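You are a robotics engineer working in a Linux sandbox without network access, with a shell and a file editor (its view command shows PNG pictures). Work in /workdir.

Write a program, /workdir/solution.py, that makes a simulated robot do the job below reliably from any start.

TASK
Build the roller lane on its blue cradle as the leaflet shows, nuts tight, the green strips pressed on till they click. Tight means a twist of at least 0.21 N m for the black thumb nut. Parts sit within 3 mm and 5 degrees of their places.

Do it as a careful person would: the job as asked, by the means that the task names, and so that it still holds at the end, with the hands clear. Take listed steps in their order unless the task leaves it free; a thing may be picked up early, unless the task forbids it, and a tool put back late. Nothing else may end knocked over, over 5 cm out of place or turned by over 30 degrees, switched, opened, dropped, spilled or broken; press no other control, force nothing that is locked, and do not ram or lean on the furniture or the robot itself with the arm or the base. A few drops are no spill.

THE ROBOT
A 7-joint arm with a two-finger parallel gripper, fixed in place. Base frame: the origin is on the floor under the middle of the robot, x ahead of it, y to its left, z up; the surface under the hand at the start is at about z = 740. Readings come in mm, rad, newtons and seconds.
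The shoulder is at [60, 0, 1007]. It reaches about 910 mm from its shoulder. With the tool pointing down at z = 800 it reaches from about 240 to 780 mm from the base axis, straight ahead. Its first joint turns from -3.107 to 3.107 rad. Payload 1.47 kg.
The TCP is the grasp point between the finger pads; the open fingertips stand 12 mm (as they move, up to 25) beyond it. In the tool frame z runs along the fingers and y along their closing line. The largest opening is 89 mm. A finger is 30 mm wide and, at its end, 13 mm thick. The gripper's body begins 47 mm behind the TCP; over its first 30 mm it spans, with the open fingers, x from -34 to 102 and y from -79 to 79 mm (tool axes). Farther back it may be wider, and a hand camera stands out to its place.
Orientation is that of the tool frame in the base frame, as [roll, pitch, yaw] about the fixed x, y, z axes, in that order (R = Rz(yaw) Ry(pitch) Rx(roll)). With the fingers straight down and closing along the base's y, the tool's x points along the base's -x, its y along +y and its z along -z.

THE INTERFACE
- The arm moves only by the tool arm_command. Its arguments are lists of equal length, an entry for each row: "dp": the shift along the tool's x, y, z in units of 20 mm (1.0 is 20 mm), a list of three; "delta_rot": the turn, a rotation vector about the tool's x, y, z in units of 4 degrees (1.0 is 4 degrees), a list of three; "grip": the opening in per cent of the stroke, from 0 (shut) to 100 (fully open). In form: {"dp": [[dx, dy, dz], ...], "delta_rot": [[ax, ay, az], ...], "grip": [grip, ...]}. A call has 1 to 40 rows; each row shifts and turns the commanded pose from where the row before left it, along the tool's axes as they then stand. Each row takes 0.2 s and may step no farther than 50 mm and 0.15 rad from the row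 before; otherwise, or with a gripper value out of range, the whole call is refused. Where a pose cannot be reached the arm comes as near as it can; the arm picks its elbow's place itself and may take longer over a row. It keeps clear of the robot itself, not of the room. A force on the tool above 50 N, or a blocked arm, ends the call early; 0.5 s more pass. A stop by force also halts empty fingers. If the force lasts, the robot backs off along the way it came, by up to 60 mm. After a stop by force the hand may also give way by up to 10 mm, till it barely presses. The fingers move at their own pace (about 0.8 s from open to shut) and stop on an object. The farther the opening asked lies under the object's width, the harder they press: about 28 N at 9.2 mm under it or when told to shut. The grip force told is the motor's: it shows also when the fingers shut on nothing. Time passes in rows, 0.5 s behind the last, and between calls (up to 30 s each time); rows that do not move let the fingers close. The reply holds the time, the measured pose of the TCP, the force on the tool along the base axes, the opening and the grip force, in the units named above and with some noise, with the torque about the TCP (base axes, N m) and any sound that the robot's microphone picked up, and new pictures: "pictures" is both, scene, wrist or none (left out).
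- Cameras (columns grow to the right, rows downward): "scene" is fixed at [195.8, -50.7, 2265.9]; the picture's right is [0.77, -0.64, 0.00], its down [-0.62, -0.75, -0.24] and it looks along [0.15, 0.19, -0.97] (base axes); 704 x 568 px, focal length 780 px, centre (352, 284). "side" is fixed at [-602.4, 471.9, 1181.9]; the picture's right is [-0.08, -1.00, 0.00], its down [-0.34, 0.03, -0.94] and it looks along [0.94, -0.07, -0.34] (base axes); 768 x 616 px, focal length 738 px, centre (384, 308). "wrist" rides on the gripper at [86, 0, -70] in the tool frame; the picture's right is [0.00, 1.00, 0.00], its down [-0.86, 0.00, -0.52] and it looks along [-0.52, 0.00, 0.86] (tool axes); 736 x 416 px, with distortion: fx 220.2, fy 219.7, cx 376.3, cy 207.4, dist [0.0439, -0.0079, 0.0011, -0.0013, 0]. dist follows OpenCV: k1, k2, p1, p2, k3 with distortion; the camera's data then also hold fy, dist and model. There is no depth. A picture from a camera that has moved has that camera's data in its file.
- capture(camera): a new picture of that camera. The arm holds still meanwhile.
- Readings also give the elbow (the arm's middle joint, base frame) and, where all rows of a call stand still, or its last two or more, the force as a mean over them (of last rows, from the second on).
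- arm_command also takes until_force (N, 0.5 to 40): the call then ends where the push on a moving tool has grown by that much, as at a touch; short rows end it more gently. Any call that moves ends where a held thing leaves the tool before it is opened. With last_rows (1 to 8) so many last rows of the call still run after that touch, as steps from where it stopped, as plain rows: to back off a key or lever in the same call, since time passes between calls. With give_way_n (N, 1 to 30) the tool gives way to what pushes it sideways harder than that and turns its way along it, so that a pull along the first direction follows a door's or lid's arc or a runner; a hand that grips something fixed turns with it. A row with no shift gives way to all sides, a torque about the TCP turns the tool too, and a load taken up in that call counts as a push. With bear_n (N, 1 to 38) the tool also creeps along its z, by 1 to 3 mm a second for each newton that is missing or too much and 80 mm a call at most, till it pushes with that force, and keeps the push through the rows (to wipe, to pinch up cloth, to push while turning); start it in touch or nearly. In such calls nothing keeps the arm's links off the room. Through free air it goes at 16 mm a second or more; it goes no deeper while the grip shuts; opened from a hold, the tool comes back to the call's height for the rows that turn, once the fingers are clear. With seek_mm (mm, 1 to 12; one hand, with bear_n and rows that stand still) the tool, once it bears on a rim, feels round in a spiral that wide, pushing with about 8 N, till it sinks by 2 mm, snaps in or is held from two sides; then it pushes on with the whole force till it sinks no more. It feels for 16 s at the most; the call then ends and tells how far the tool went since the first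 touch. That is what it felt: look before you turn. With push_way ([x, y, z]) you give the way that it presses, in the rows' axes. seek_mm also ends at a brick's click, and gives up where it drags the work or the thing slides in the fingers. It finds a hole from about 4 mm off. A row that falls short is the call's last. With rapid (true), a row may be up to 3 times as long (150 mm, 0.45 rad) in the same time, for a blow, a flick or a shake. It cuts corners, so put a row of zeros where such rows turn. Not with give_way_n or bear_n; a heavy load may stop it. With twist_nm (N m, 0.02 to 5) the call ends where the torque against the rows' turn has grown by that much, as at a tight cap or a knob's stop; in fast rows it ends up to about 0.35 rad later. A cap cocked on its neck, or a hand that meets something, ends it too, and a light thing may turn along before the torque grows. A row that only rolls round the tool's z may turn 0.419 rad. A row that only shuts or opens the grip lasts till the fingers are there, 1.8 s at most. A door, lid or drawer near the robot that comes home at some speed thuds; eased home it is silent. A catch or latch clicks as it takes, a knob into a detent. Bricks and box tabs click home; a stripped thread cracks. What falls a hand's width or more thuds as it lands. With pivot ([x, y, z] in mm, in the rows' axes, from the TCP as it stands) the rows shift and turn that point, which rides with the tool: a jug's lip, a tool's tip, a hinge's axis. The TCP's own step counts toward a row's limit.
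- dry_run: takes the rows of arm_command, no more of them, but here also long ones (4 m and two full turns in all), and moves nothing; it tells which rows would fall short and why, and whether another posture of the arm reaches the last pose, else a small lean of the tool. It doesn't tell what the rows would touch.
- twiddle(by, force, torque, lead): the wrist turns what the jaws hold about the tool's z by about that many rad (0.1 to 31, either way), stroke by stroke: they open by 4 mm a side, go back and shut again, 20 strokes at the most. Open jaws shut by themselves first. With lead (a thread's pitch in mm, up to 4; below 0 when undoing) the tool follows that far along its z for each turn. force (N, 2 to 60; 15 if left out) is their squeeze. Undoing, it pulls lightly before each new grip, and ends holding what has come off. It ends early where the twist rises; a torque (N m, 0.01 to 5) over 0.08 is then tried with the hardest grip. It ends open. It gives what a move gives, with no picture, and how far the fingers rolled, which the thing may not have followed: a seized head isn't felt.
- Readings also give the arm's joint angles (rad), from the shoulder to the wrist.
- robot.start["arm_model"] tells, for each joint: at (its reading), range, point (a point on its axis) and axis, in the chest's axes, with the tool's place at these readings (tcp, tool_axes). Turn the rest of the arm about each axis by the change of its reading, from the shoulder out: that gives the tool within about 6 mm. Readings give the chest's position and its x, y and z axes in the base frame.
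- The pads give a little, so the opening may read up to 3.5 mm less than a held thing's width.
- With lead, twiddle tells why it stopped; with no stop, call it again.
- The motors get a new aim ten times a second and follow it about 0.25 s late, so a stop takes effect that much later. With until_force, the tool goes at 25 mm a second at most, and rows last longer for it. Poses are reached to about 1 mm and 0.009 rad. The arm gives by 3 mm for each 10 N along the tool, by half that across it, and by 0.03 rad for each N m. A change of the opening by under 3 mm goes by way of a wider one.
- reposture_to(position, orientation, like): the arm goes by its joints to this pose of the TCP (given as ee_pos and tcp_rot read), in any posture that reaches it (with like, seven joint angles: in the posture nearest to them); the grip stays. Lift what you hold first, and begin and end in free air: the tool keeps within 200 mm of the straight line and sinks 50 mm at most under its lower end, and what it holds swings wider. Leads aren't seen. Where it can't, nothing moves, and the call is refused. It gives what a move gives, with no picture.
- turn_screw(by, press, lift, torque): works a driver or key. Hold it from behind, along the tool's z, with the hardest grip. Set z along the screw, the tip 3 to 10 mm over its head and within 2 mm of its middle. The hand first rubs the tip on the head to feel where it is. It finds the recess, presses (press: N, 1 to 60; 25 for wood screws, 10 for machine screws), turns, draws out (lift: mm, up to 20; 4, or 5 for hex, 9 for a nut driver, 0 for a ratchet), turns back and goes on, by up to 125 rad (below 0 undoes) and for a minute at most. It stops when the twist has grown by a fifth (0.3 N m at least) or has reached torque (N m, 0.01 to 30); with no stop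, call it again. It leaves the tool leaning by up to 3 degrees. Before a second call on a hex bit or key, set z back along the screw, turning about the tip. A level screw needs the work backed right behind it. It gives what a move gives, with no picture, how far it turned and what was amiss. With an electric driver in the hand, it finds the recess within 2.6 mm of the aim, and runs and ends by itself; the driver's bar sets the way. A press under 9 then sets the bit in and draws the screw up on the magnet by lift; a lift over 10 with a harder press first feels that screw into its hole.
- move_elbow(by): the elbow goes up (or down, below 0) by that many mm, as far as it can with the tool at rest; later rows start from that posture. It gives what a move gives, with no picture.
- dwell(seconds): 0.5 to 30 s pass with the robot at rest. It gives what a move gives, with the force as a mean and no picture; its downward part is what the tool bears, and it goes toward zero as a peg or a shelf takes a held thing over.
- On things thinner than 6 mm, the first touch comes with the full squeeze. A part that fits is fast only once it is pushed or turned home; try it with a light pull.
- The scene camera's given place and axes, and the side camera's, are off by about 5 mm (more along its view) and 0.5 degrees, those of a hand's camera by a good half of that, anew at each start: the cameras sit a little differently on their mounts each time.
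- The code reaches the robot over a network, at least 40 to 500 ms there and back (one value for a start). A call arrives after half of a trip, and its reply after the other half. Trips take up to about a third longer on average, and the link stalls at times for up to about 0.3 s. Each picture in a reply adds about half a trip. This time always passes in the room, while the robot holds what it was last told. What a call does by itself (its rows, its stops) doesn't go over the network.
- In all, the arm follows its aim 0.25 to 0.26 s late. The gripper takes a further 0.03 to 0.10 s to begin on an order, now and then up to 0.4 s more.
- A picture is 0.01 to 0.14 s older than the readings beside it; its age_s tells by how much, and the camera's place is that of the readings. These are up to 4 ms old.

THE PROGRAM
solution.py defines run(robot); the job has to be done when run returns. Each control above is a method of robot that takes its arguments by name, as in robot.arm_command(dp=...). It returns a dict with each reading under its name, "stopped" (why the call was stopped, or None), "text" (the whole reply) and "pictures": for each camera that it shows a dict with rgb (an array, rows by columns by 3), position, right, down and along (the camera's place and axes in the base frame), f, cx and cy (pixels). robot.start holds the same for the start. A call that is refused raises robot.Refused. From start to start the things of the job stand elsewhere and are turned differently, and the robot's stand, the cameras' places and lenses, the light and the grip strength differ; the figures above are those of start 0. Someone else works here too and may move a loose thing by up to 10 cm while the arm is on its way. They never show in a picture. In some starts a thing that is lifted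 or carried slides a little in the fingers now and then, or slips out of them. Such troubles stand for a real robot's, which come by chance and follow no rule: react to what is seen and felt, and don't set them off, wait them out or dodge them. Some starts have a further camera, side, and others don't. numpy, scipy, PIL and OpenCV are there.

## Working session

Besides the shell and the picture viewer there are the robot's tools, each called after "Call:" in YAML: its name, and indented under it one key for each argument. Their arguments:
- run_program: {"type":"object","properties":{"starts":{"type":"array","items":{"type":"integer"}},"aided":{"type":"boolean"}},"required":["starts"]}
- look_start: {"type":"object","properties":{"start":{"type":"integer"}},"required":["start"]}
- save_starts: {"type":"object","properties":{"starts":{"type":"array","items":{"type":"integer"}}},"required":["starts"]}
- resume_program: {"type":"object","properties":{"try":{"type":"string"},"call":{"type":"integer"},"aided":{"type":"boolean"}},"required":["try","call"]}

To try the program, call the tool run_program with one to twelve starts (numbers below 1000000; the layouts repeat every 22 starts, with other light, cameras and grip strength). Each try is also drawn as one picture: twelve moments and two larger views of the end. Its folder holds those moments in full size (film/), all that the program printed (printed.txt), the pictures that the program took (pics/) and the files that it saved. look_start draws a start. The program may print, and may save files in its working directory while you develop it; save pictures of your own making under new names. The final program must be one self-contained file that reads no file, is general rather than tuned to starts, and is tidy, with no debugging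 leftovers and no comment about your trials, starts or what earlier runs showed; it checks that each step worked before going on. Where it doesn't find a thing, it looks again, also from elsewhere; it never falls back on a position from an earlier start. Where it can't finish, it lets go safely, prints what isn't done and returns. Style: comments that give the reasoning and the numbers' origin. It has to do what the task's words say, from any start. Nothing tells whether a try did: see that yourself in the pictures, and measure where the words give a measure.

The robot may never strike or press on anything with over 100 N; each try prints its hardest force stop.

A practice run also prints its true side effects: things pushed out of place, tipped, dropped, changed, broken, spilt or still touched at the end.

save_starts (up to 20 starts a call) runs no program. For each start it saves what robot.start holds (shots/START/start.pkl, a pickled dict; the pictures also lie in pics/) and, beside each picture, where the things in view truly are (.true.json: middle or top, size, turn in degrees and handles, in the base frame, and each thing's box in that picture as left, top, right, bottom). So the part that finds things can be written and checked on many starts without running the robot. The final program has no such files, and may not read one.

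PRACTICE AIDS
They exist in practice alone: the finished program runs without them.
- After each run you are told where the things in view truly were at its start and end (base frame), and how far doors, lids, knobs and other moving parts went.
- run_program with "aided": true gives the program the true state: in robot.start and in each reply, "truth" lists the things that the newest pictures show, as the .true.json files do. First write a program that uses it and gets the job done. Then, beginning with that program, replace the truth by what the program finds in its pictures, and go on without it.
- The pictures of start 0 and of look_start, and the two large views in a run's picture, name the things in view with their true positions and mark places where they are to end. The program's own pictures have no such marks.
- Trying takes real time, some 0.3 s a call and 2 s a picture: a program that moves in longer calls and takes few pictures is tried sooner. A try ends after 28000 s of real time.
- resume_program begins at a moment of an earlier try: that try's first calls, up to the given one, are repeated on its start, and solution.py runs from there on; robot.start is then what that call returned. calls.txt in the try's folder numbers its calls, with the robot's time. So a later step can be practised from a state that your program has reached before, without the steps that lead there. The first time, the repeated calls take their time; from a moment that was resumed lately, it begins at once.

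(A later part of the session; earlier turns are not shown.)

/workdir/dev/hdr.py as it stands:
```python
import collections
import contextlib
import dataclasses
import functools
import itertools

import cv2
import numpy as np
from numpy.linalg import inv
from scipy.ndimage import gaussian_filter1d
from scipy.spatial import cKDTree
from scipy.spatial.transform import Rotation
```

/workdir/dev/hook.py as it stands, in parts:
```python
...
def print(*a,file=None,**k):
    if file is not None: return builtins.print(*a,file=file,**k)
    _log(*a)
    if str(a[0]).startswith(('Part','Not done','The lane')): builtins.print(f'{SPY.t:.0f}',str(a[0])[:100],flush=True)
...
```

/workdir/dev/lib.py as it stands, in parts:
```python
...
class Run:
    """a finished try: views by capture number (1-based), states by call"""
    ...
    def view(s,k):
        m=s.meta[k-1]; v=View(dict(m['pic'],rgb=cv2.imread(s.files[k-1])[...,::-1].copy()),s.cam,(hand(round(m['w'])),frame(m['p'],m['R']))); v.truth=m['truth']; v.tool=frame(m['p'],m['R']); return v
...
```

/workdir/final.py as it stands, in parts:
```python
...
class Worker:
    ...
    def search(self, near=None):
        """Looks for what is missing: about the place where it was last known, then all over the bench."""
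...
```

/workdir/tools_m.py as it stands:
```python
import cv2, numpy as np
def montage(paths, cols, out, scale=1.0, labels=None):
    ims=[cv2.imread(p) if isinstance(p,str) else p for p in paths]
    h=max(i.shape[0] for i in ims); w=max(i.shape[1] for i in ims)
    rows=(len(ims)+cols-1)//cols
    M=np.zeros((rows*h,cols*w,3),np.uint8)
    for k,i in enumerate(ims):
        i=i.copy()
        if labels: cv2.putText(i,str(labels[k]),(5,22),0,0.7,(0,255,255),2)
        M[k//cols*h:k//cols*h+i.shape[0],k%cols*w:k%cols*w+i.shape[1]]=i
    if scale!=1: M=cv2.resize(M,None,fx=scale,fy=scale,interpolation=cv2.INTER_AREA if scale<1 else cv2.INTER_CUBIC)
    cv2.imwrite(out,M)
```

View /workdir/t.png

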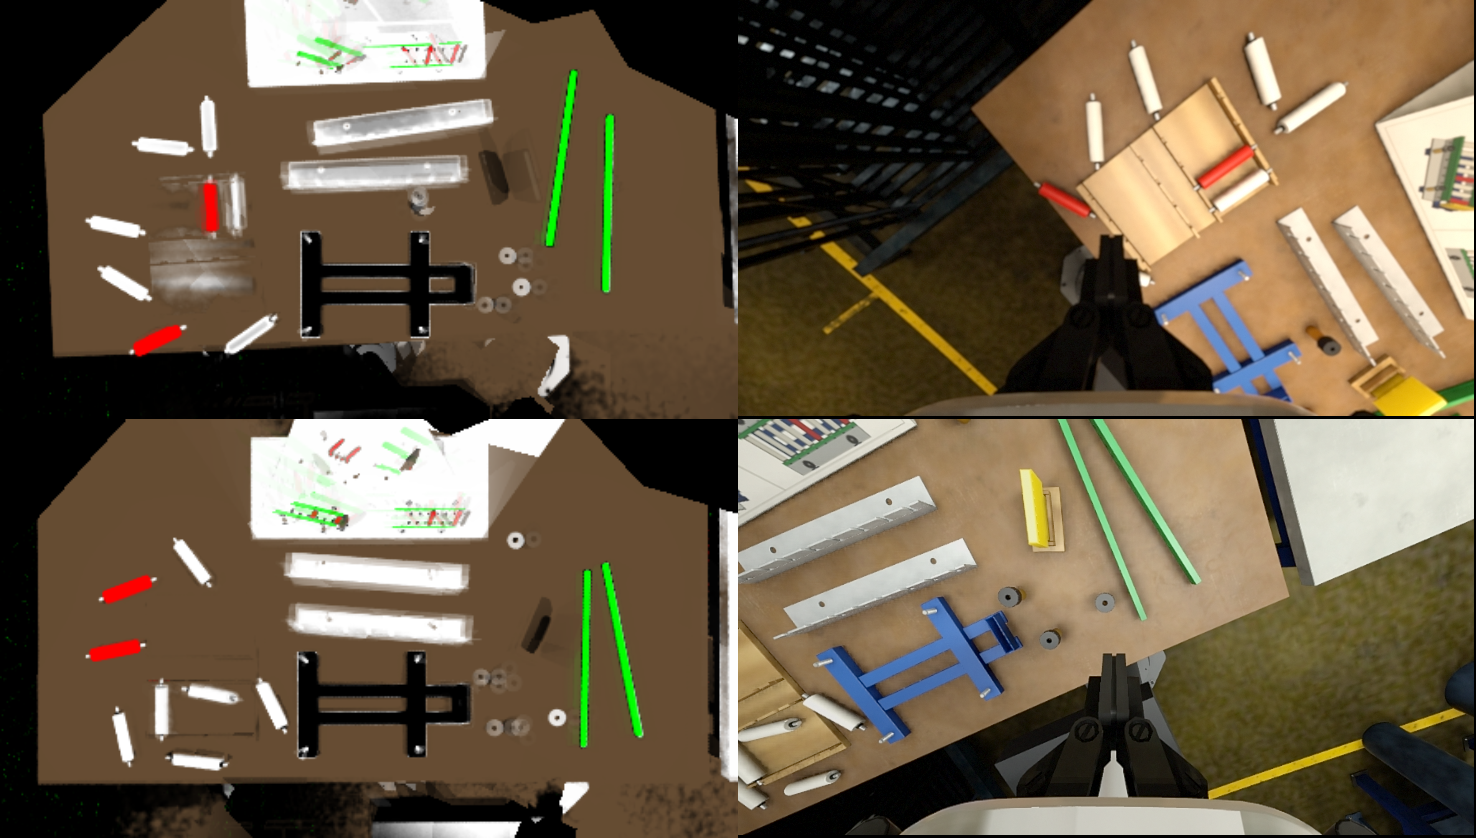

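```bash
cd /workdir && sed -n 66,175p runs/019_start15/log.txt | cut -c1-170 | grep -v "follow 3 cradle\|^ *[0-9.]* #[0-9]* arm_"
```

```text
420 #200 p40   NUTTEST None None stopped in row 3: th 79.9
428 #207 p43   measure 3 thumb nut [-97.1 -76.6  19.7] y-89.9 p-0.7 r-0.1 m0.55 moved 1.3  no truth
428 #207 p43 ==== STEP 4 thumb nut
428 #207 p43 PICK thumb nut [271.1  51.8  -0.3] y0.0 p0.0 r0.0
442 #215 p46   measure 3 thumb nut [270.7  51.2  -0.3] y0.0 p-0.0 r0.0 m0.88 moved 0.8  err[-0.6 -1.1  0. ] yaw -6.4 tilt 0 
442 #215 p46   follow 3 thumb nut [233.  -32.6  -0.4] y0.2 p0.0 r0.0 m0.50 moved 1.5  err[-0.9 -1.1 -0. ] yaw -75.3 tilt 0 
442 #215 p46   measure 3 thumb nut [233.  -32.6  -0.4] y0.2 p0.0 r0.0 m0.50 moved 1.5  err[-0.9 -1.1 -0. ] yaw -75.3 tilt 0 
445 #218 p47   follow 1 thumb nut [270.9  51.3  -0.4] y0.0 p-0.0 r0.0 m1.00 moved 0.2  err[-0.5 -1.  -0. ] yaw -6.4 tilt 0 
445 #218 p47   measure 4 thumb nut [270.7  51.2  -0.4] y0.0 p-0.0 r0.0 m0.93 moved 0.1  err[-0.6 -1.1 -0. ] yaw -6.4 tilt 0 
455 #225 p47   feel False [270.9  51.5  21. ] y-120.0 p0.1 r-0.1 F [-0.4, -0.3, -1.2] M [-0.01, 0.0, 0.03]
Part 4 (thumb nut): a move ended early (stopped in row 2: the held thing left the tool; the commanded pose is now the measured one).
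460 #229 p47 SEARCH [ 440.  -163.8  826.2]
468 #236 p50   measure 3 white roller [394.7  41.3  19.8] y-89.9 p2.7 r-0.0 m0.06 moved 8.0  err[  0.4 -17.2   9.2] yaw -3.4 tilt 113 
468 #236 p50 GONE [('white roller', '[394.7  41.3  19.8] y-89.9 p2.7 r-0.0')]
468 #236 p50 discover 3 False 4s missing {'red roller': 1, 'white roller': 1, 'thumb nut': 1}
       white roller [411.7  41.6  11. ] y93.8 p-0.0 r0.0
468 #236 p50 discover 3 True 12s missing {'red roller': 1, 'white roller': 1}
       thumb nut [63.  15.6  9.4] y84.2 p-79.6 r-0.0
506 #248 p56 discover 6 False 8s missing {}
       red roller [-279.1  151.9   22. ] y93.9 p0.2 r0.3
       white roller [-228.6  149.1   14.7] y93.8 p-0.1 r0.0
525 #254 p59 ==== STEP 4 thumb nut
525 #254 p59 PICK thumb nut [63.  15.6  9.4] y84.2 p-79.6 r-0.0
536 #262 p62   follow 3 thumb nut [57.1 18.   9.4] y85.1 p-79.6 r-0.0 m0.00 moved 6.3  no truth
536 #262 p62   measure 3 thumb nut [57.1 18.   9.4] y85.1 p-79.6 r-0.0 m0.00 moved 6.3  no truth
536 #262 p62 SEARCH [433.9  36.6 753.7]
545 #269 p65 discover 3 False 1s missing {'thumb nut': 1}
545 #269 p65 discover 3 True 4s missing {}
       thumb nut [375.3  15.1   9. ] y-149.2 p-79.6 r-0.0
Part 4 (thumb nut): the thumb nut was not where it had been.
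559 #275 p68 ==== STEP 4 thumb nut
559 #275 p68 PICK thumb nut [233.  -32.6  -0.4] y0.2 p0.0 r0.0
571 #283 p71   measure 3 thumb nut [233.2 -31.7  -0.4] y0.2 p0.0 r0.0 m0.69 moved 0.9  err[-0.8 -0.2 -0. ] yaw -75.3 tilt 0 
571 #283 p71   measure 3 thumb nut [374.2  14.4   3.7] y-149.3 p-71.2 r-0.1 m0.38 moved 5.5  err[ -0.2 -11.2  -6.3] yaw 87.2 tilt 80 
571 #283 p71 GONE [('thumb nut', '[374.2  14.4   3.7] y-149.3 p-71.2 r-0.1')]
571 #283 p71 SEARCH [ 357.8 -128.2  762. ]
579 #290 p74 discover 3 False 1s missing {'thumb nut': 1}
579 #290 p74 discover 3 True 5s missing {}
       thumb nut [145.2 -63.9  43.7] y-179.9 p0.0 r0.0
589 #293 p75   follow 1 thumb nut [233.6 -31.4  -0.4] y0.2 p0.0 r0.0 m1.00 moved 0.6  err[-0.3  0.  -0. ] yaw -75.3 tilt 0 
589 #293 p75   measure 4 thumb nut [233.4 -31.6  -0.4] y0.1 p-0.0 r0.0 m0.79 moved 0.3  err[-0.5 -0.2 -0.1] yaw -75.4 tilt 0 
599 #300 p75   feel False [233.  -31.   20.7] y-120.0 p0.1 r-0.1 F [0.6, 0.2, -0.9] M [0.0, -0.01, 0.02]
605 #304 p76   slide [ 0.  0. -1.] 0 deg planned  err[ 1.8 -0.3 -0.2] yaw -15.5 tilt 0 
605 #304 p76   cradle match 0.43 share 0.29
611 #307 p76   feel True [102.3  81.6  25.9] y-120.0 p0.1 r-0.1 F [0.0, -0.2, 0.0] M [-0.02, 0.0, 0.01]
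693 #344 p76   roll stopped [103.2  82.1  78.1] y98.1 p-0.2 r0.0 [-0.01, 0.03, 0.0]
      709.2 #347 twid n=0 {'by': 20, 'force': 15, 'torque': 0.31, 'lead': 1.25} p=[477.4, -3.6, 818.9] F=[0.5, -0.6, -0.2] M=[0.02, 0.0, 0.0] w=44.9 q3=0.08 q7=-1.42 ['fi
723 #356 p78   NUTTEST -34.0 -35.0 stopped in row 4: th 80.0
731 #363 p81   measure 3 thumb nut [102.1  82.   19.3] y-119.7 p-0.8 r-0.8 m0.51 moved 0.3  err[ 0.6 -0.4  0.6] yaw 2.8 tilt 0 
731 #363 p81 ==== STEP 5 thumb nut
731 #363 p81 PICK thumb nut [145.2 -63.9  43.7] y-179.9 p0.0 r0.0
742 #371 p84   follow 3 thumb nut [143.4 -61.7  43.7] y-179.9 p0.0 r0.0 m0.75 moved 2.8  no truth
742 #371 p84   measure 3 thumb nut [143.4 -61.7  43.7] y-179.9 p0.0 r0.0 m0.75 moved 2.8  no truth
742 #371 p84   plan thumb nut None 0.0s
742 #371 p84 PICK thumb nut [143.4 -61.7  43.7] y-179.9 p0.0 r0.0
752 #379 p87   follow 3 thumb nut [142.6 -60.9  43.7] y-179.9 p0.0 r0.0 m0.56 moved 1.2  no truth
752 #379 p87   measure 3 thumb nut [142.6 -60.9  43.7] y-179.9 p0.0 r0.0 m0.56 moved 1.2  no truth
752 #379 p87   plan thumb nut None 0.2s
752 #379 p87 PICK thumb nut [142.6 -60.9  43.7] y-179.9 p0.0 r0.0
761 #387 p90   follow 3 thumb nut [142.2 -61.4  43.7] y-179.9 p0.0 r0.0 m0.51 moved 0.7  no truth
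761 #387 p90   measure 3 thumb nut [142.2 -61.4  43.7] y-179.9 p0.0 r0.0 m0.51 moved 0.7  no truth
761 #387 p90   plan thumb nut None 0.2s
Part 5 (thumb nut): there is no grasp for the thumb nut.
768 #393 p93 ==== STEP 5 thumb nut
768 #393 p93 PICK thumb nut [142.2 -61.4  43.7] y-179.9 p0.0 r0.0
779 #401 p96   follow 3 thumb nut [143.2 -60.9  43.7] y-179.9 p0.0 r0.0 m0.51 moved 1.2  no truth
779 #401 p96   measure 3 thumb nut [143.2 -60.9  43.7] y-179.9 p0.0 r0.0 m0.51 moved 1.2  no truth
779 #401 p96   plan thumb nut None 0.0s
779 #401 p96 PICK thumb nut [143.2 -60.9  43.7] y-179.9 p0.0 r0.0
790 #409 p99   follow 3 thumb nut [142.6 -61.5  43.7] y-179.9 p0.0 r0.0 m0.75 moved 0.9  no truth
790 #409 p99   measure 3 thumb nut [142.6 -61.5  43.7] y-179.9 p0.0 r0.0 m0.75 moved 0.9  no truth
790 #409 p99   plan thumb nut None 0.1s
790 #409 p99 PICK thumb nut [142.6 -61.5  43.7] y-179.9 p0.0 r0.0
800 #417 p102   follow 3 thumb nut [142.6 -60.9  43.7] y-179.9 p0.0 r0.0 m0.51 moved 0.6  no truth
800 #417 p102   measure 3 thumb nut [142.6 -60.9  43.7] y-179.9 p0.0 r0.0 m0.51 moved 0.6  no truth
800 #417 p102   plan thumb nut None 0.2s
Part 5 (thumb nut): there is no grasp for the thumb nut.
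808 #423 p105 ==== STEP 5 thumb nut
808 #423 p105 PICK thumb nut [142.6 -60.9  43.7] y-179.9 p0.0 r0.0
818 #431 p108   follow 3 thumb nut [142.3 -61.3  43.7] y-179.9 p0.0 r0.0 m0.75 moved 0.5  no truth
818 #431 p108   measure 3 thumb nut [142.3 -61.3  43.7] y-179.9 p0.0 r0.0 m0.75 moved 0.5  no truth
818 #431 p108   plan thumb nut None 0.0s
818 #431 p108 PICK thumb nut [142.3 -61.3  43.7] y-179.9 p0.0 r0.0
830 #439 p111   follow 3 thumb nut [142.5 -61.1  43.7] y-179.9 p0.0 r0.0 m0.60 moved 0.3  no truth
830 #439 p111   measure 3 thumb nut [142.5 -61.1  43.7] y-179.9 p0.0 r0.0 m0.60 moved 0.3  no truth
830 #439 p111   plan thumb nut None 0.2s
830 #439 p111 PICK thumb nut [142.5 -61.1  43.7] y-179.9 p0.0 r0.0
839 #447 p114   follow 3 thumb nut [142.9 -61.2  43.7] y-179.9 p0.0 r0.0 m0.60 moved 0.4  no truth
839 #447 p114   measure 3 thumb nut [142.9 -61.2  43.7] y-179.9 p0.0 r0.0 m0.60 moved 0.4  no truth
839 #447 p114   plan thumb nut None 0.1s
Part 5 (thumb nut): there is no grasp for the thumb nut.
848 #453 p117 SEARCH None
872 #466 p123 discover 6 False 0s missing {}
872 #466 p123 ==== STEP 5 thumb nut
872 #466 p123 PICK thumb nut [142.9 -61.2  43.7] y-179.9 p0.0 r0.0
884 #474 p126   follow 3 thumb nut [142.4 -61.1  43.7] y-179.9 p0.0 r0.0 m0.56 moved 0.6  no truth
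884 #474 p126   measure 3 thumb nut [142.4 -61.1  43.7] y-179.9 p0.0 r0.0 m0.56 moved 0.6  no truth
884 #474 p126   plan thumb nut None 0.0s
884 #474 p126 PICK thumb nut [142.4 -61.1  43.7] y-179.9 p0.0 r0.0
895 #482 p129   follow 3 thumb nut [142.8 -61.2  43.7] y-179.9 p0.0 r0.0 m0.57 moved 0.4  no truth
895 #482 p129   measure 3 thumb nut [142.8 -61.2  43.7] y-179.9 p0.0 r0.0 m0.57 moved 0.4  no truth
895 #482 p129   plan thumb nut None 0.2s
```

```bash
cd /workdir && export OMP_NUM_THREADS=1 OPENBLAS_NUM_THREADS=1 && grep -n "thumb nut" runs/019_start2/log.txt | sed -n 14,60p | cut -c1-170; cat > dev/n7.py <<'E'
exec(open('dev/lib.py').read())
R=Run('019_start15')
ims=[]
for k in (48,49,50,69,70,71):
    v=R.view(k); ims.append((255*(v.rgb[...,::-1]/255)**0.75).astype(np.uint8))
montage(ims,2,'t.png',labels=(48,49,50,69,70,71))
E
python3 dev/n7.py
```

```text
88:526 #248 p57 PICK thumb nut [291.7  99.    0.3] y0.0 p0.0 r0.0
89:543 #256 p60   measure 3 thumb nut [291.8  98.7   0.4] y0.0 p0.0 r0.0 m0.82 moved 0.4  err[ 1.5 -0.1  0.1] yaw 73.0 tilt 0 
90:546 #259 p61   follow 1 thumb nut [291.6  98.9   0.4] y0.0 p0.0 r0.0 m0.98 moved 0.3  err[1.3 0.2 0.1] yaw 73.0 tilt 0 
91:546 #259 p61   measure 4 thumb nut [291.7  98.7   0.4] y0.0 p0.0 r0.0 m0.84 moved 0.1  err[ 1.4 -0.   0.1] yaw 73.0 tilt 0 
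102:709 #333 p67   measure 3 thumb nut [108.9  79.8  19.7] y-119.7 p-0.6 r-0.4 m0.69 moved 1.1  err[-0.8  1.6  0.5] yaw -28.7 tilt 0 
103:709 #333 p67 ==== STEP 5 thumb nut
104:709 #333 p67 PICK thumb nut [359.5  67.9   0.4] y-0.2 p0.0 r0.0
105:722 #341 p70   measure 3 thumb nut [359.5  67.3   0.5] y-0.2 p0.0 r0.0 m0.79 moved 0.7  no truth
106:725 #344 p71   follow 1 thumb nut [359.4  67.5   0.4] y-0.2 p0.0 r0.0 m1.00 moved 0.2  no truth
107:725 #344 p71   measure 4 thumb nut [359.5  67.4   0.4] y-0.2 p0.0 r0.0 m0.86 moved 0.1  no truth
118:875 #420 p77   measure 3 thumb nut [108.6 -78.9  19.8] y-120.0 p-0.0 r-0.9 m0.80 moved 0.7  no truth
119:875 #420 p77 ==== STEP 6 thumb nut
120:875 #420 p77 PICK thumb nut [  78.  -158.2   44. ] y180.0 p0.0 r0.0
121:888 #428 p80   measure 3 thumb nut [  76.1 -166.5   42.8] y-179.9 p4.0 r4.4 m0.12 moved 8.6  no truth
123:898 #435 p83 discover 3 False 1s missing {'thumb nut': 1}
124:898 #435 p83 discover 3 True 3s missing {'thumb nut': 1}
125:925 #447 p89 discover 6 False 1s missing {'thumb nut': 1}
127:       thumb nut [  78.4 -158.2   44. ] y180.0 p-0.0 r0.0
128:Part 6 (thumb nut): the thumb nut was not where it had been.
130:944 #453 p92 ==== STEP 6 thumb nut
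131:944 #453 p92 PICK thumb nut [  78.4 -158.2   44. ] y180.0 p-0.0 r0.0
132:955 #461 p95   measure 3 thumb nut [  77.6 -163.3   44.2] y-180.0 p-0.0 r0.0 m0.18 moved 5.1  no truth
134:965 #468 p98 discover 3 False 1s missing {'thumb nut': 1}
135:965 #468 p98 discover 3 True 3s missing {'thumb nut': 1}
136:992 #480 p104 discover 6 False 1s missing {'thumb nut': 1}
138:       thumb nut [  77.5 -161.    44. ] y-180.0 p0.0 r-0.0
139:Part 6 (thumb nut): the thumb nut was not where it had been.
141:1009 #486 p107 ==== STEP 6 thumb nut
142:1009 #486 p107 PICK thumb nut [  77.5 -161.    44. ] y-180.0 p0.0 r-0.0
143:1020 #494 p110   measure 3 thumb nut [  78.8 -160.5   44. ] y179.9 p2.6 r-4.0 m0.20 moved 1.4  no truth
145:1031 #501 p113 discover 3 False 1s missing {'thumb nut': 1}
146:1031 #501 p113 discover 3 True 4s missing {'thumb nut': 1}
147:1059 #513 p119 discover 6 False 1s missing {'thumb nut': 1}
149:       thumb nut [  47.4 -158.7    9.4] y-0.3 p-79.6 r0.0
150:Part 6 (thumb nut): the thumb nut was not where it had been.
154:1103 #532 p128 ==== STEP 6 thumb nut
155:1103 #532 p128 PICK thumb nut [  47.4 -158.7    9.4] y-0.3 p-79.6 r0.0
156:1116 #540 p131   measure 3 thumb nut [  41.8 -161.2    2.7] y-0.4 p-80.5 r-0.1 m0.21 moved 9.1  no truth
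158:1125 #547 p134 discover 3 False 1s missing {'thumb nut': 1}
159:1125 #547 p134 discover 3 True 4s missing {'thumb nut': 1}
160:1151 #559 p140 discover 6 False 1s missing {'thumb nut': 1}
162:       thumb nut [  81.8 -161.8   44. ] y-180.0 p0.0 r-0.0
163:Part 6 (thumb nut): the thumb nut was not where it had been.
165:1168 #565 p143 ==== STEP 6 thumb nut
166:1168 #565 p143 PICK thumb nut [  81.8 -161.8   44. ] y-180.0 p0.0 r-0.0
167:1179 #573 p146   measure 3 thumb nut [  82.4 -163.3   44.2] y-180.0 p-0.0 r0.0 m0.21 moved 1.6  no truth
169:1187 #580 p149 discover 3 False 1s missing {'thumb nut': 1}
```

View /workdir/t.png

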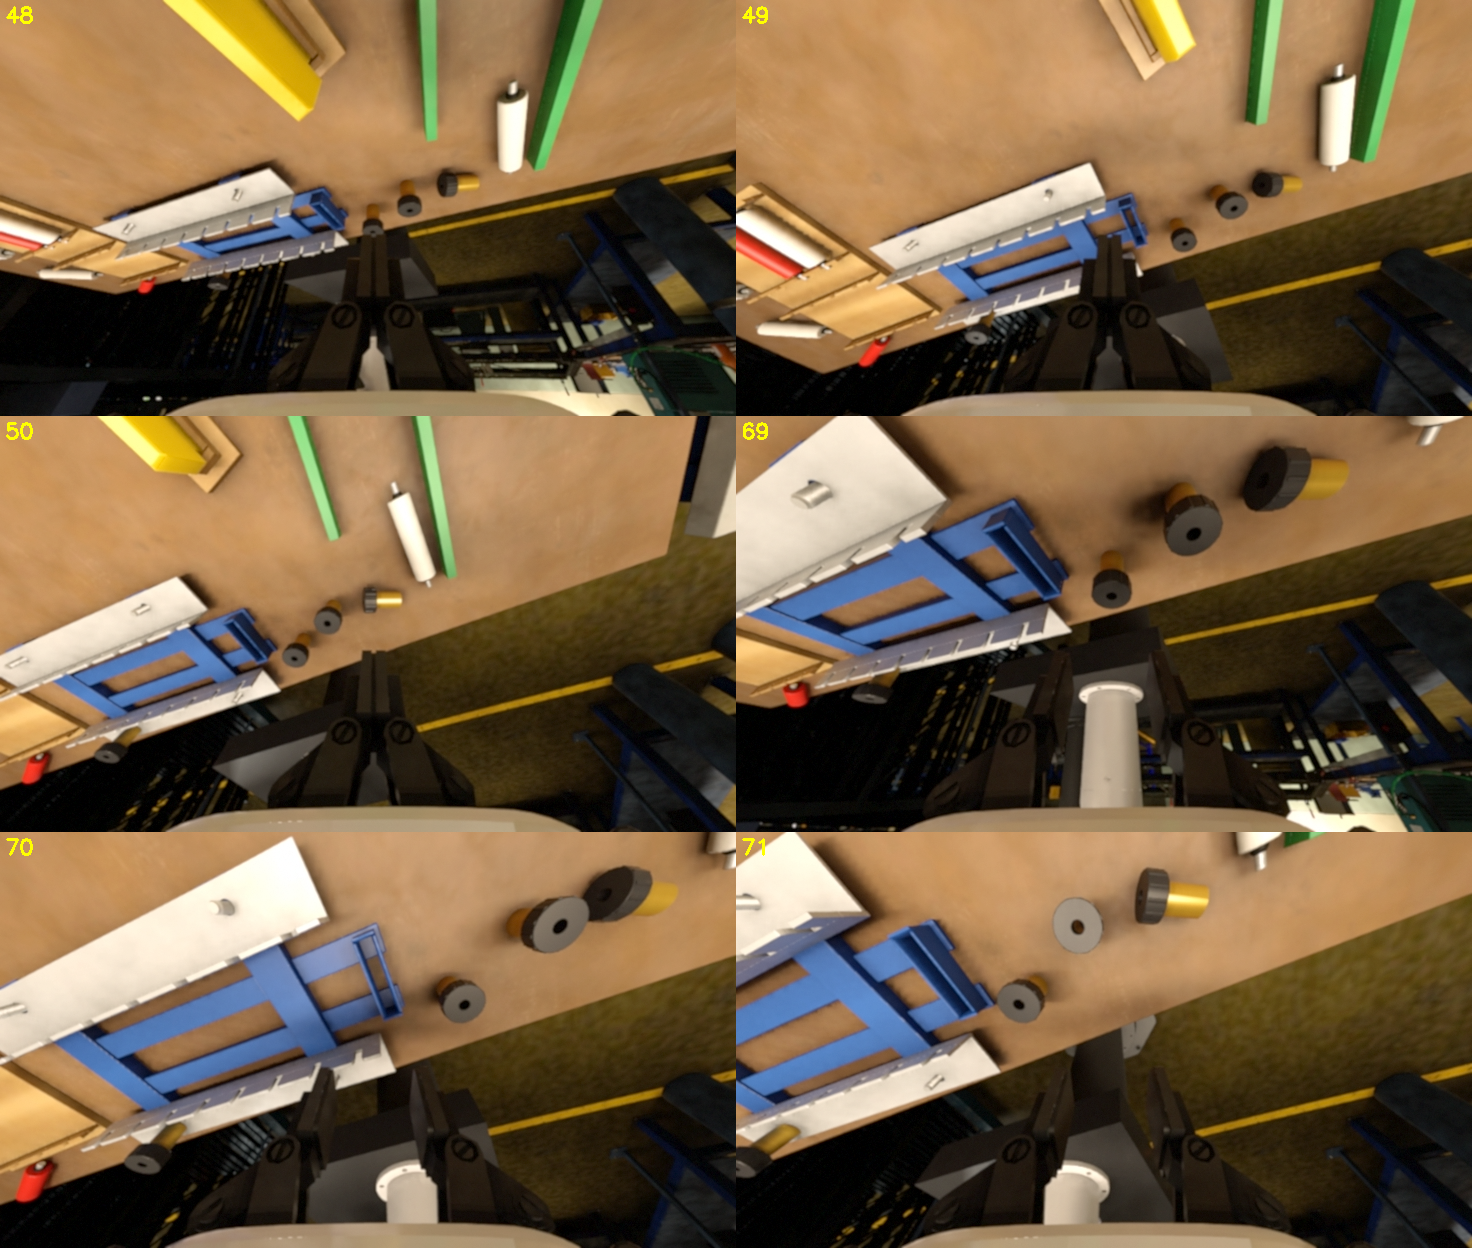

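```bash
cd /workdir && for d in runs/01[5-9]_*; do [ -f $d/log.txt ] && grep -n "^Part" $d/log.txt | grep -v "does not sit right\|no grasp\|had been\|ended early (None" | sed "s|^|${d#runs/} |" | cut -c1-135; done; grep -l "p-79\|p-8[01]" runs/*/log.txt; ls runs | tr '\n' ' '
```

```text
019_start1 63:Part 3 (thumb nut): a move ended early (stopped in row 2: the held thing left the tool; the commanded pose is now the mea
019_start1 167:Part 10 (white roller): a move ended early (stopped in row 2: the held thing left the tool; the commanded pose is now th
019_start10 38:Part 1 (rail): the fingers met something on the way down to the white roller.
019_start10 121:Part 6 (thumb nut): the thumb nut was not under the hand.
019_start10 216:Part 13 (white roller): the white roller was not under the hand.
019_start10 231:Part 13 (white roller): the white roller had to be laid down and taken anew.
019_start11 177:Part 12 (white roller): the white roller had to be laid down and taken anew.
019_start11 202:Part 13 (white roller): the white roller had to be laid down and taken anew.
019_start11 210:Part 13 (white roller): the white roller is not in the fingers.
019_start11 222:Part 13 (white roller): a move ended early (stopped in row 2: the held thing left the tool; the commanded pose is now t
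019_start13 108:Part 6 (thumb nut): the cradle is not where it was.
019_start15 78:Part 4 (thumb nut): a move ended early (stopped in row 2: the held thing left the tool; the commanded pose is now the me
019_start2 31:Part 1 (rail): a move ended early (stopped in row 3: the force on the tool passed its limit at 50 N (the readings are fro
019_start4 142:Part 9 (white roller): the white roller was not under the hand.
019_start4 223:Part 13 (white roller): the white roller had to be laid down and taken anew.
019_start4 249:Part 14 (red roller): the red roller had to be laid down and taken anew.
019_start7 31:Part 1 (rail): the rail was not under the hand.
019_start7 167:Part 11 (red roller): a move ended early (stopped in row 2: the held thing left the tool; the commanded pose is now the 
019_start9 198:Part 13 (white roller): the white roller had to be laid down and taken anew.
019_start9 266:Part 16 (guide strip): the guide strip does not go into its seat.
runs/019_start15/log.txt
runs/019_start2/log.txt
003_start0 004_start0 005_start0 006_start0 007_start0 008_start0 010_start0 011_start1 011_start10 011_start11 011_start12 011_start2 011_start3 011_start4 011_start5 011_start6 011_start7 011_start8 011_start9 012_start1 012_start3 013_start3 014_start3 015_start3 016_start0 016_start11 016_start12 016_start4 016_start5 016_start6 017_start0 018_start0 019_start1 019_start10 019_start11 019_start13 019_start14 019_start15 019_start2 019_start3 019_start4 019_start7 019_start8 019_start9 
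```

```bash
cd /workdir && for d in runs/016_*; do grep -h "left the tool\|not in the fingers" $d/printed.txt | grep -i "part\|step" | sed "s|^|${d#runs/} |" | cut -c1-135; done; for d in runs/019_*; do echo ${d#runs/} $(awk '/==== STEP/{s=$6} /slide \[/{ match($0,/\[[^]]*\]/); split(substr($0,RSTART+1,RLENGTH-2),v," "); match($0,/-?[0-9]+ deg/); a=substr($0,RSTART,RLENGTH-4); if (v[1]^2+v[3]^2>6 || a^2>9) printf "%s:(%s,%s,%s) ", s,v[1],v[3],a}' $d/log.txt); done; sed -n 61,75p runs/019_start1/log.txt | cut -c1-150; grep -B6 -A3 "held thing left" runs/019_start1/moves.txt | cut -c1-200 | head -12
```

```text
016_start11 Part 6 (thumb nut): a move ended early (stopped in row 3: the held thing left the tool; the commanded pose is now the measu
016_start5 Part 1 (rail): a move ended early (stopped in row 15: the held thing left the tool; the commanded pose is now the measured o
019_start1 15:(0.,2.5,3) 16:(0.,0.,4)
019_start10 2:(0.,2.5,0) 9:(0.5,3.5,-2)
019_start11 16:(0.,4.5,0)
019_start13
019_start14
019_start15
019_start2 1:(-1.5,-2.,6)
019_start3 12:(0.,2.5,-2) 15:(0.,2.5,0) 16:(0.,2.5,9)
019_start4
019_start7
019_start8
019_start9 15:(0.,12.,0) 16:(0.,11.5,0) 16:(0.,11.,0)
262 #137 p37   feel False [267.7 -57.7  20.3] y-120.0 p0.2 r0.0 F [0.3, 0.1, -0.3] M [0.01, 0.03, 0.02]
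      263.6 #138 arm_ n=2  p=[387.1, -235.1, 838.4] F=[0.4, -0.8, 0.3] M=[0.05, 0.06, 0.01] w=0.0 q3=0.07 q7=-0.10 ['stopped in row 2: the held thing 
Part 3 (thumb nut): a move ended early (stopped in row 2: the held thing left the tool; the commanded pose is now the measured one).
266 #140 p37 SEARCH [ 387.6 -235.3  803.3]
272 #147 p40 discover 3 False 1s missing {}
       thumb nut [267.7 -56.9   0.5] y-0.0 p0.1 r-0.0
279 #153 p43   follow 3 cradle [ 1.2 -3.6 -0.5] y0.4 p0.2 r-0.1 m0.62 moved 0.3  err[-0.1  0.3 -0. ] yaw 0.1 tilt 0 
279 #153 p43 ==== STEP 3 thumb nut
279 #153 p43 PICK thumb nut [267.7 -56.9   0.5] y-0.0 p0.1 r-0.0
289 #161 p46   measure 3 thumb nut [267.5 -57.3   0.5] y0.0 p0.1 r-0.0 m0.88 moved 0.4  err[-1.1  0.1 -0.1] yaw 33.7 tilt 0 
292 #164 p47   follow 1 thumb nut [267.8 -56.4   0.4] y0.0 p0.1 r-0.0 m1.00 moved 1.0  err[-0.8  1.  -0.2] yaw 33.7 tilt 0 
292 #164 p47   measure 4 thumb nut [267.6 -57.2   0.4] y0.0 p0.1 r-0.0 m0.92 moved 0.1  err[-1.1  0.1 -0.2] yaw 33.7 tilt 0 
300 #171 p47   feel False [267.9 -57.6  19.3] y-119.8 p0.1 r0.1 F [0.0, -0.1, -0.4] M [0.01, 0.0, -0.01]
306 #175 p48   slide [0.  0.  0.5] 0 deg planned  err[ 0.7  0.3 -0.8] yaw -85.8 tilt 0 
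306 #175 p48   cradle match 0.89 share 0.51
256.4 #132 arm_ n=1  p=[385.5, -238.0, 811.3] F=[0.1, 0.5, -0.1] M=[-0.02, 0.02, 0.01] w=45.9 q3=0.07 q7=-0.10 
257.1 #133 arm_ n=1  p=[384.8, -237.7, 810.4] F=[-0.6, 0.0, -0.5] M=[-0.01, 0.03, 0.02] w=45.9 q3=0.07 q7=-0.10 
257.9 #134 arm_ n=1  p=[385.0, -236.5, 811.2] F=[-0.2, -0.1, 0.4] M=[-0.02, -0.01, -0.02] w=45.9 q3=0.07 q7=-0.10 
259.7 #135 arm_ n=6 {'until_force': 6} p=[384.8, -236.6, 797.0] F=[-0.3, 0.5, 0.4] M=[-0.01, 0.0, 0.02] w=45.9 q3=0.07 q7=-0.10 
260.8 #136 arm_ n=1  p=[384.7, -236.7, 796.9] F=[-0.4, 0.0, -0.5] M=[-0.02, 0.02, 0.01] w=30.2 q3=0.07 q7=-0.09 
262.4 #137 arm_ n=5 {'until_force': 9} p=[384.4, -236.1, 816.8] F=[0.3, 0.1, -0.3] M=[0.01, 0.03, 0.02] w=30.2 q3=0.07 q7=-0.10 
263.6 #138 arm_ n=2  p=[387.1, -235.1, 838.4] F=[0.4, -0.8, 0.3] M=[0.05, 0.06, 0.01] w=0.0 q3=0.07 q7=-0.10 ['stopped in row 2: the held thing left the tool; the commanded pose is now the measured on
264.7 #139 arm_ n=1  p=[385.4, -234.1, 836.2] F=[-0.8, 0.0, -0.1] M=[-0.04, 0.02, 0.01] w=36.1 q3=0.07 q7=-0.10 
266.1 #140 arm_ n=4  p=[386.7, -233.8, 866.6] F=[1.0, 0.1, 0.5] M=[0.04, 0.0, 0.0] w=36.1 q3=0.06 q7=-0.10 
267.3 #141 arm_ n=1  p=[386.6, -233.7, 866.5] F=[0.4, 0.0, -0.1] M=[0.01, -0.04, 0.02] w=0.0 q3=0.07 q7=-0.10 
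--
1061.9 #613 arm_ n=1  p=[405.4, 468.7, 789.4] F=[0.1, 0.3, -0.7] M=[-0.02, 0.03, -0.02] w=33.4 q3=0.03 q7=0.10 
```

```bash
cd /workdir && export OMP_NUM_THREADS=1 OPENBLAS_NUM_THREADS=1 && grep -A42 "==== STEP 15" runs/019_start9/log.txt | cut -c1-170 | grep -v "measure\|follow"; grep -A14 "==== STEP 16" runs/019_start3/log.txt | cut -c1-170 | grep -v "measure\|follow";  grep -A14 "==== STEP 16" runs/019_start11/log.txt | cut -c1-170 | grep -v "measure\|follow"; grep -h "slide" runs/019_start10/log.txt | sed -n 1,14p | cut -c1-120
```

```text
1389 #746 p146 ==== STEP 15 guide strip
1406 #758 p152 PICK guide strip [352.5  69.6   0.8] y91.8 p0.0 r-4.0
1440 #773 p156   feel False [351.   68.9  20.6] y91.5 p0.1 r-0.2 F [-0.5, -0.6, -1.0] M [-0.01, 0.0, 0.02]
1447 #777 p157   slide [ 0.  0. 12.] 0 deg planned  err[1.2 0.6 0.8] yaw 0.1 tilt 0 
1447 #777 p157   cradle match 0.73 share 0.17
1454 #779 p157   feel False [ 2.4 51.6 33.8] y-180.0 p0.0 r0.0 F [-1.9, 0.0, 1.4] M [0.09, -0.02, -0.05]
1456 #780 p157   feel False [ 3.1 51.4 38.9] y-180.0 p-0.1 r0.1 F [-0.4, 0.9, -0.6] M [-0.01, 0.03, 0.0]
      1465.7 #785 arm_ n=23 {'until_force': 10} p=[359.8, 403.6, 818.3] F=[-2.7, -0.5, 1.9] M=[0.03, 0.02, 0.01] w=9.9 q3=0.52 q7=-1.24 ['heard: snap']
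1466 #785 p157   feel False [ 1.6 51.2 32.9] y-180.0 p0.0 r0.0 F [-2.7, -0.5, 1.9] M [0.03, 0.02, 0.01]
1479 #793 p160 ==== STEP 16 guide strip
1479 #793 p160 PICK guide strip [419.9  61.5   1. ] y82.2 p-0.0 r-4.0
1503 #808 p164   feel False [418.5  62.1  20.5] y82.1 p-0.1 r-0.1 F [-0.4, 0.0, -0.8] M [-0.01, 0.01, 0.03]
1510 #812 p165   slide [ 0.   0.  11.5] 0 deg planned  err[1.  0.1 0.2] yaw -0.1 tilt 0 
1510 #812 p165   cradle match 0.74 share 0.21
1521 #817 p165   feel True [  2.7 -46.5  38.9] y179.8 p-0.3 r0.1 F [-0.2, 0.0, -0.3] M [0.04, 0.05, 0.01]
1523 #818 p165   feel False [  2.8 -46.7  44.4] y179.8 p-0.3 r0.0 F [-0.4, 0.1, -0.8] M [-0.03, 0.0, 0.03]
1533 #824 p165   feel False [  2.3 -47.9  33.9] y-180.0 p-0.3 r0.1 F [-0.3, -0.6, -0.6] M [-0.01, -0.06, 0.07]
1536 #825 p165   feel False [  2.5 -47.1  39.5] y179.8 p-0.2 r0.0 F [0.8, -0.5, -0.8] M [-0.01, -0.01, -0.02]
1543 #828 p165   feel False [ -0.1 -48.2  33.7] y-180.0 p-0.2 r0.0 F [-0.5, -0.7, 2.0] M [-0.04, -0.02, 0.05]
1546 #829 p165   feel False [  0.6 -47.9  39.3] y179.8 p-0.2 r0.1 F [-0.2, 0.2, -0.6] M [0.01, 0.02, 0.0]
1556 #835 p165   feel False [  6.3 -48.2  32.4] y-180.0 p-0.2 r0.1 F [-0.7, -0.7, 1.3] M [-0.1, -0.05, 0.11]
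1558 #836 p165   feel False [  6.  -47.1  38.1] y179.9 p-0.2 r0.0 F [0.7, -1.5, 0.3] M [0.02, 0.06, 0.09]
1570 #842 p165   feel False [ -3.4 -48.   32.5] y-180.0 p-0.3 r0.1 F [-1.4, -0.4, 3.5] M [-0.27, -0.22, -0.04]
1572 #843 p165   feel False [ -3.8 -47.9  37.9] y179.8 p-0.2 r0.1 F [0.0, 0.1, -0.4] M [0.0, 0.04, -0.01]
1582 #849 p165   feel True [  8.7 -47.   38.3] y179.9 p-0.1 r0.1 F [0.8, -0.5, 1.4] M [0.06, 0.06, 0.03]
1585 #850 p165   feel False [  8.4 -47.3  44.1] y179.8 p-0.3 r0.0 F [0.8, -0.2, -0.3] M [-0.03, 0.0, 0.03]
1596 #856 p165   feel True [ -6.2 -47.2  38.4] y179.9 p-0.2 r0.1 F [0.5, -1.4, 1.2] M [0.02, 0.04, 0.05]
1425 #787 p149 ==== STEP 16 guide strip
1425 #787 p149 PICK guide strip [428.2  97.4   0. ] y93.6 p0.0 r0.1
1450 #802 p153   feel False [428.   96.2  19.1] y93.6 p0.0 r0.0 F [-0.4, 0.1, -0.7] M [-0.01, 0.01, -0.03]
1458 #806 p154   slide [0.  0.  2.5] 9 deg planned  err[-0.3  0.6 -0.4] yaw 0.3 tilt 0 
1458 #806 p154   cradle match 0.62 share 0.17
      1466.7 #810 arm_ n=23 {'until_force': 10} p=[327.3, 223.7, 817.0] F=[-0.7, 1.3, 0.4] M=[-0.21, -0.29, 0.01] w=10.1 q3=0.29 q7=1.19 ['heard: snap', 'stopped in row 2
1467 #810 p154   feel True [ -1.4 -52.3  41. ] y-0.0 p0.7 r-0.1 F [-0.7, 1.3, 0.4] M [-0.21, -0.29, 0.01]
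1478 #818 p157 ==== STEP 17 end stop
1478 #818 p157 PICK end stop [276.5 171.1   9.3] y97.5 p0.0 r-0.0
1447 #903 p199 ==== STEP 16 guide strip
1447 #903 p199 PICK guide strip [474.1  35.9   1.2] y109.0 p-0.0 r-0.2
1470 #921 p203   feel False [474.2  35.2  20.9] y108.7 p-0.2 r-0.1 F [-0.2, -0.8, -1.3] M [0.01, 0.01, 0.01]
1476 #925 p204   slide [0.  0.  4.5] 0 deg planned  err[-1.   0.4  0.2] yaw -0.1 tilt 1 
1476 #925 p204   cradle match 0.70 share 0.15
      1484.9 #930 arm_ n=23 {'until_force': 10} p=[323.8, 225.3, 818.3] F=[1.2, 0.1, 0.3] M=[0.1, 0.02, -0.01] w=9.9 q3=0.46 q7=1.41 ['heard: snap', 'stopped in row 22: t
1485 #930 p204   feel True [  1.9 -51.4  39.7] y0.0 p-0.0 r-0.1 F [1.2, 0.1, 0.3] M [0.1, 0.02, -0.01]
1495 #938 p207 ==== STEP 17 end stop
1495 #938 p207 PICK end stop [271.4 205.    9.7] y86.1 p-0.0 r-0.1
130 #49 p17   slide [-1.   0.   0.5] 0 deg planned  err[ 1.7 -0.7  0.2] yaw -0.1 tilt 9 
209 #101 p29   slide [0. 0. 1.] -1 deg planned  err[-0.3  0.4  0.3] yaw 0.2 tilt 8 
250 #129 p34   slide [ 0.  0. -2.] 0 deg planned  err[ 0.3 -0.1  0.1] yaw -0.1 tilt 0 
311 #165 p42   slide [0.  0.  2.5] 0 deg planned  err[ 0.  -0.7  0.7] yaw 0.4 tilt 0 
361 #198 p50   slide [0. 0. 0.] 0 deg planned  no truth
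513 #282 p60   slide [0. 0. 0.] 0 deg planned  no truth
664 #361 p70   slide [ 0.  0. -1.] 0 deg planned  err[-0.5 -0.1 -0.7] yaw -41.8 tilt 1 
856 #471 p90   slide [0. 0. 0.] 0 deg planned  err[-0.6 -0.1  0.2] yaw 81.4 tilt 0 
1010 #554 p100   slide [-1.5  0.   1.5] 0 deg planned  err[ 2.1 -0.3  0.6] yaw -0.1 tilt 1 
1071 #593 p108   slide [-1.  0.  0.] 0 deg planned  err[ 1.6 -0.2  0.5] yaw 0.0 tilt 1 
1129 #628 p116   slide [0.5 0.  3.5] -2 deg planned  err[2.5 0.1 0.4] yaw 0.4 tilt 7 
1206 #678 p124   slide [-1.  0.  1.] 0 deg planned  err[-1.9 -0.  -0.2] yaw 0.4 tilt 6 
1259 #713 p132   slide [ 0.   0.  -0.5] 0 deg planned  err[ 0.6  0.3 -0.2] yaw 0.3 tilt 8 
1310 #745 p139   slide [0.  0.  1.5] -2 deg planned  err[-0.1 -0.1  0.2] yaw 0.4 tilt 7 
```

```bash
cd /workdir && for d in runs/016_* runs/019_*; do f=$d/log.txt; [ -f $f ] || f=$d/printed.txt; python3 - $f <<'E'
import sys,re,numpy as np
step=None;n=0
for l in open(sys.argv[1]):
    m=re.search(r'==== STEP (\d+) (.*)',l)
    if m: step=m.group(1)
    m=re.search(r'PICK (\w+ ?\w*)',l)
    if m: kind=m.group(1)
    m=re.search(r'(p\d+) +slide \[(.*?)\] (-?\d+) deg planned +err\[(.*?)\] yaw (\S+) tilt (\d+)',l)
    if m:
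        n+=1;e=np.array(m.group(4).split(),float)
        if np.abs(e).max()>2.6 or ('roller' not in kind and int(m.group(6))>1): print(sys.argv[1][5:17],step,kind,m.group(1),'est',m.group(2),m.group(3),'err',e,'tilt',m.group(6))
E
done
```

```text
016_start0/p 16 guide strip p159 est 0. 0. 6. 0 err [-0.   0.2  5.4] tilt 0
016_start0/p 17 end stop p167 est  0.  0. -2. 0 err [-0.1  0.7 -3.6] tilt 0
016_start5/p 2 rail  p45 est 0.  0.  6.5 0 err [ 0.4 -0.4  4.5] tilt 0
019_start2/l 2 rail  p38 est -0.5  0.  -2.  2 err [-0.5 -0.5 -4.8] tilt 0
019_start3/l 17 end stop p224 est 0.  0.  0.5 0 err [-0.6 -0.2  0. ] tilt 2
019_start9/l 16 guide strip p166 est  0.  0. -2. 2 err [  1.2  -0.3 -10.7] tilt 0
```

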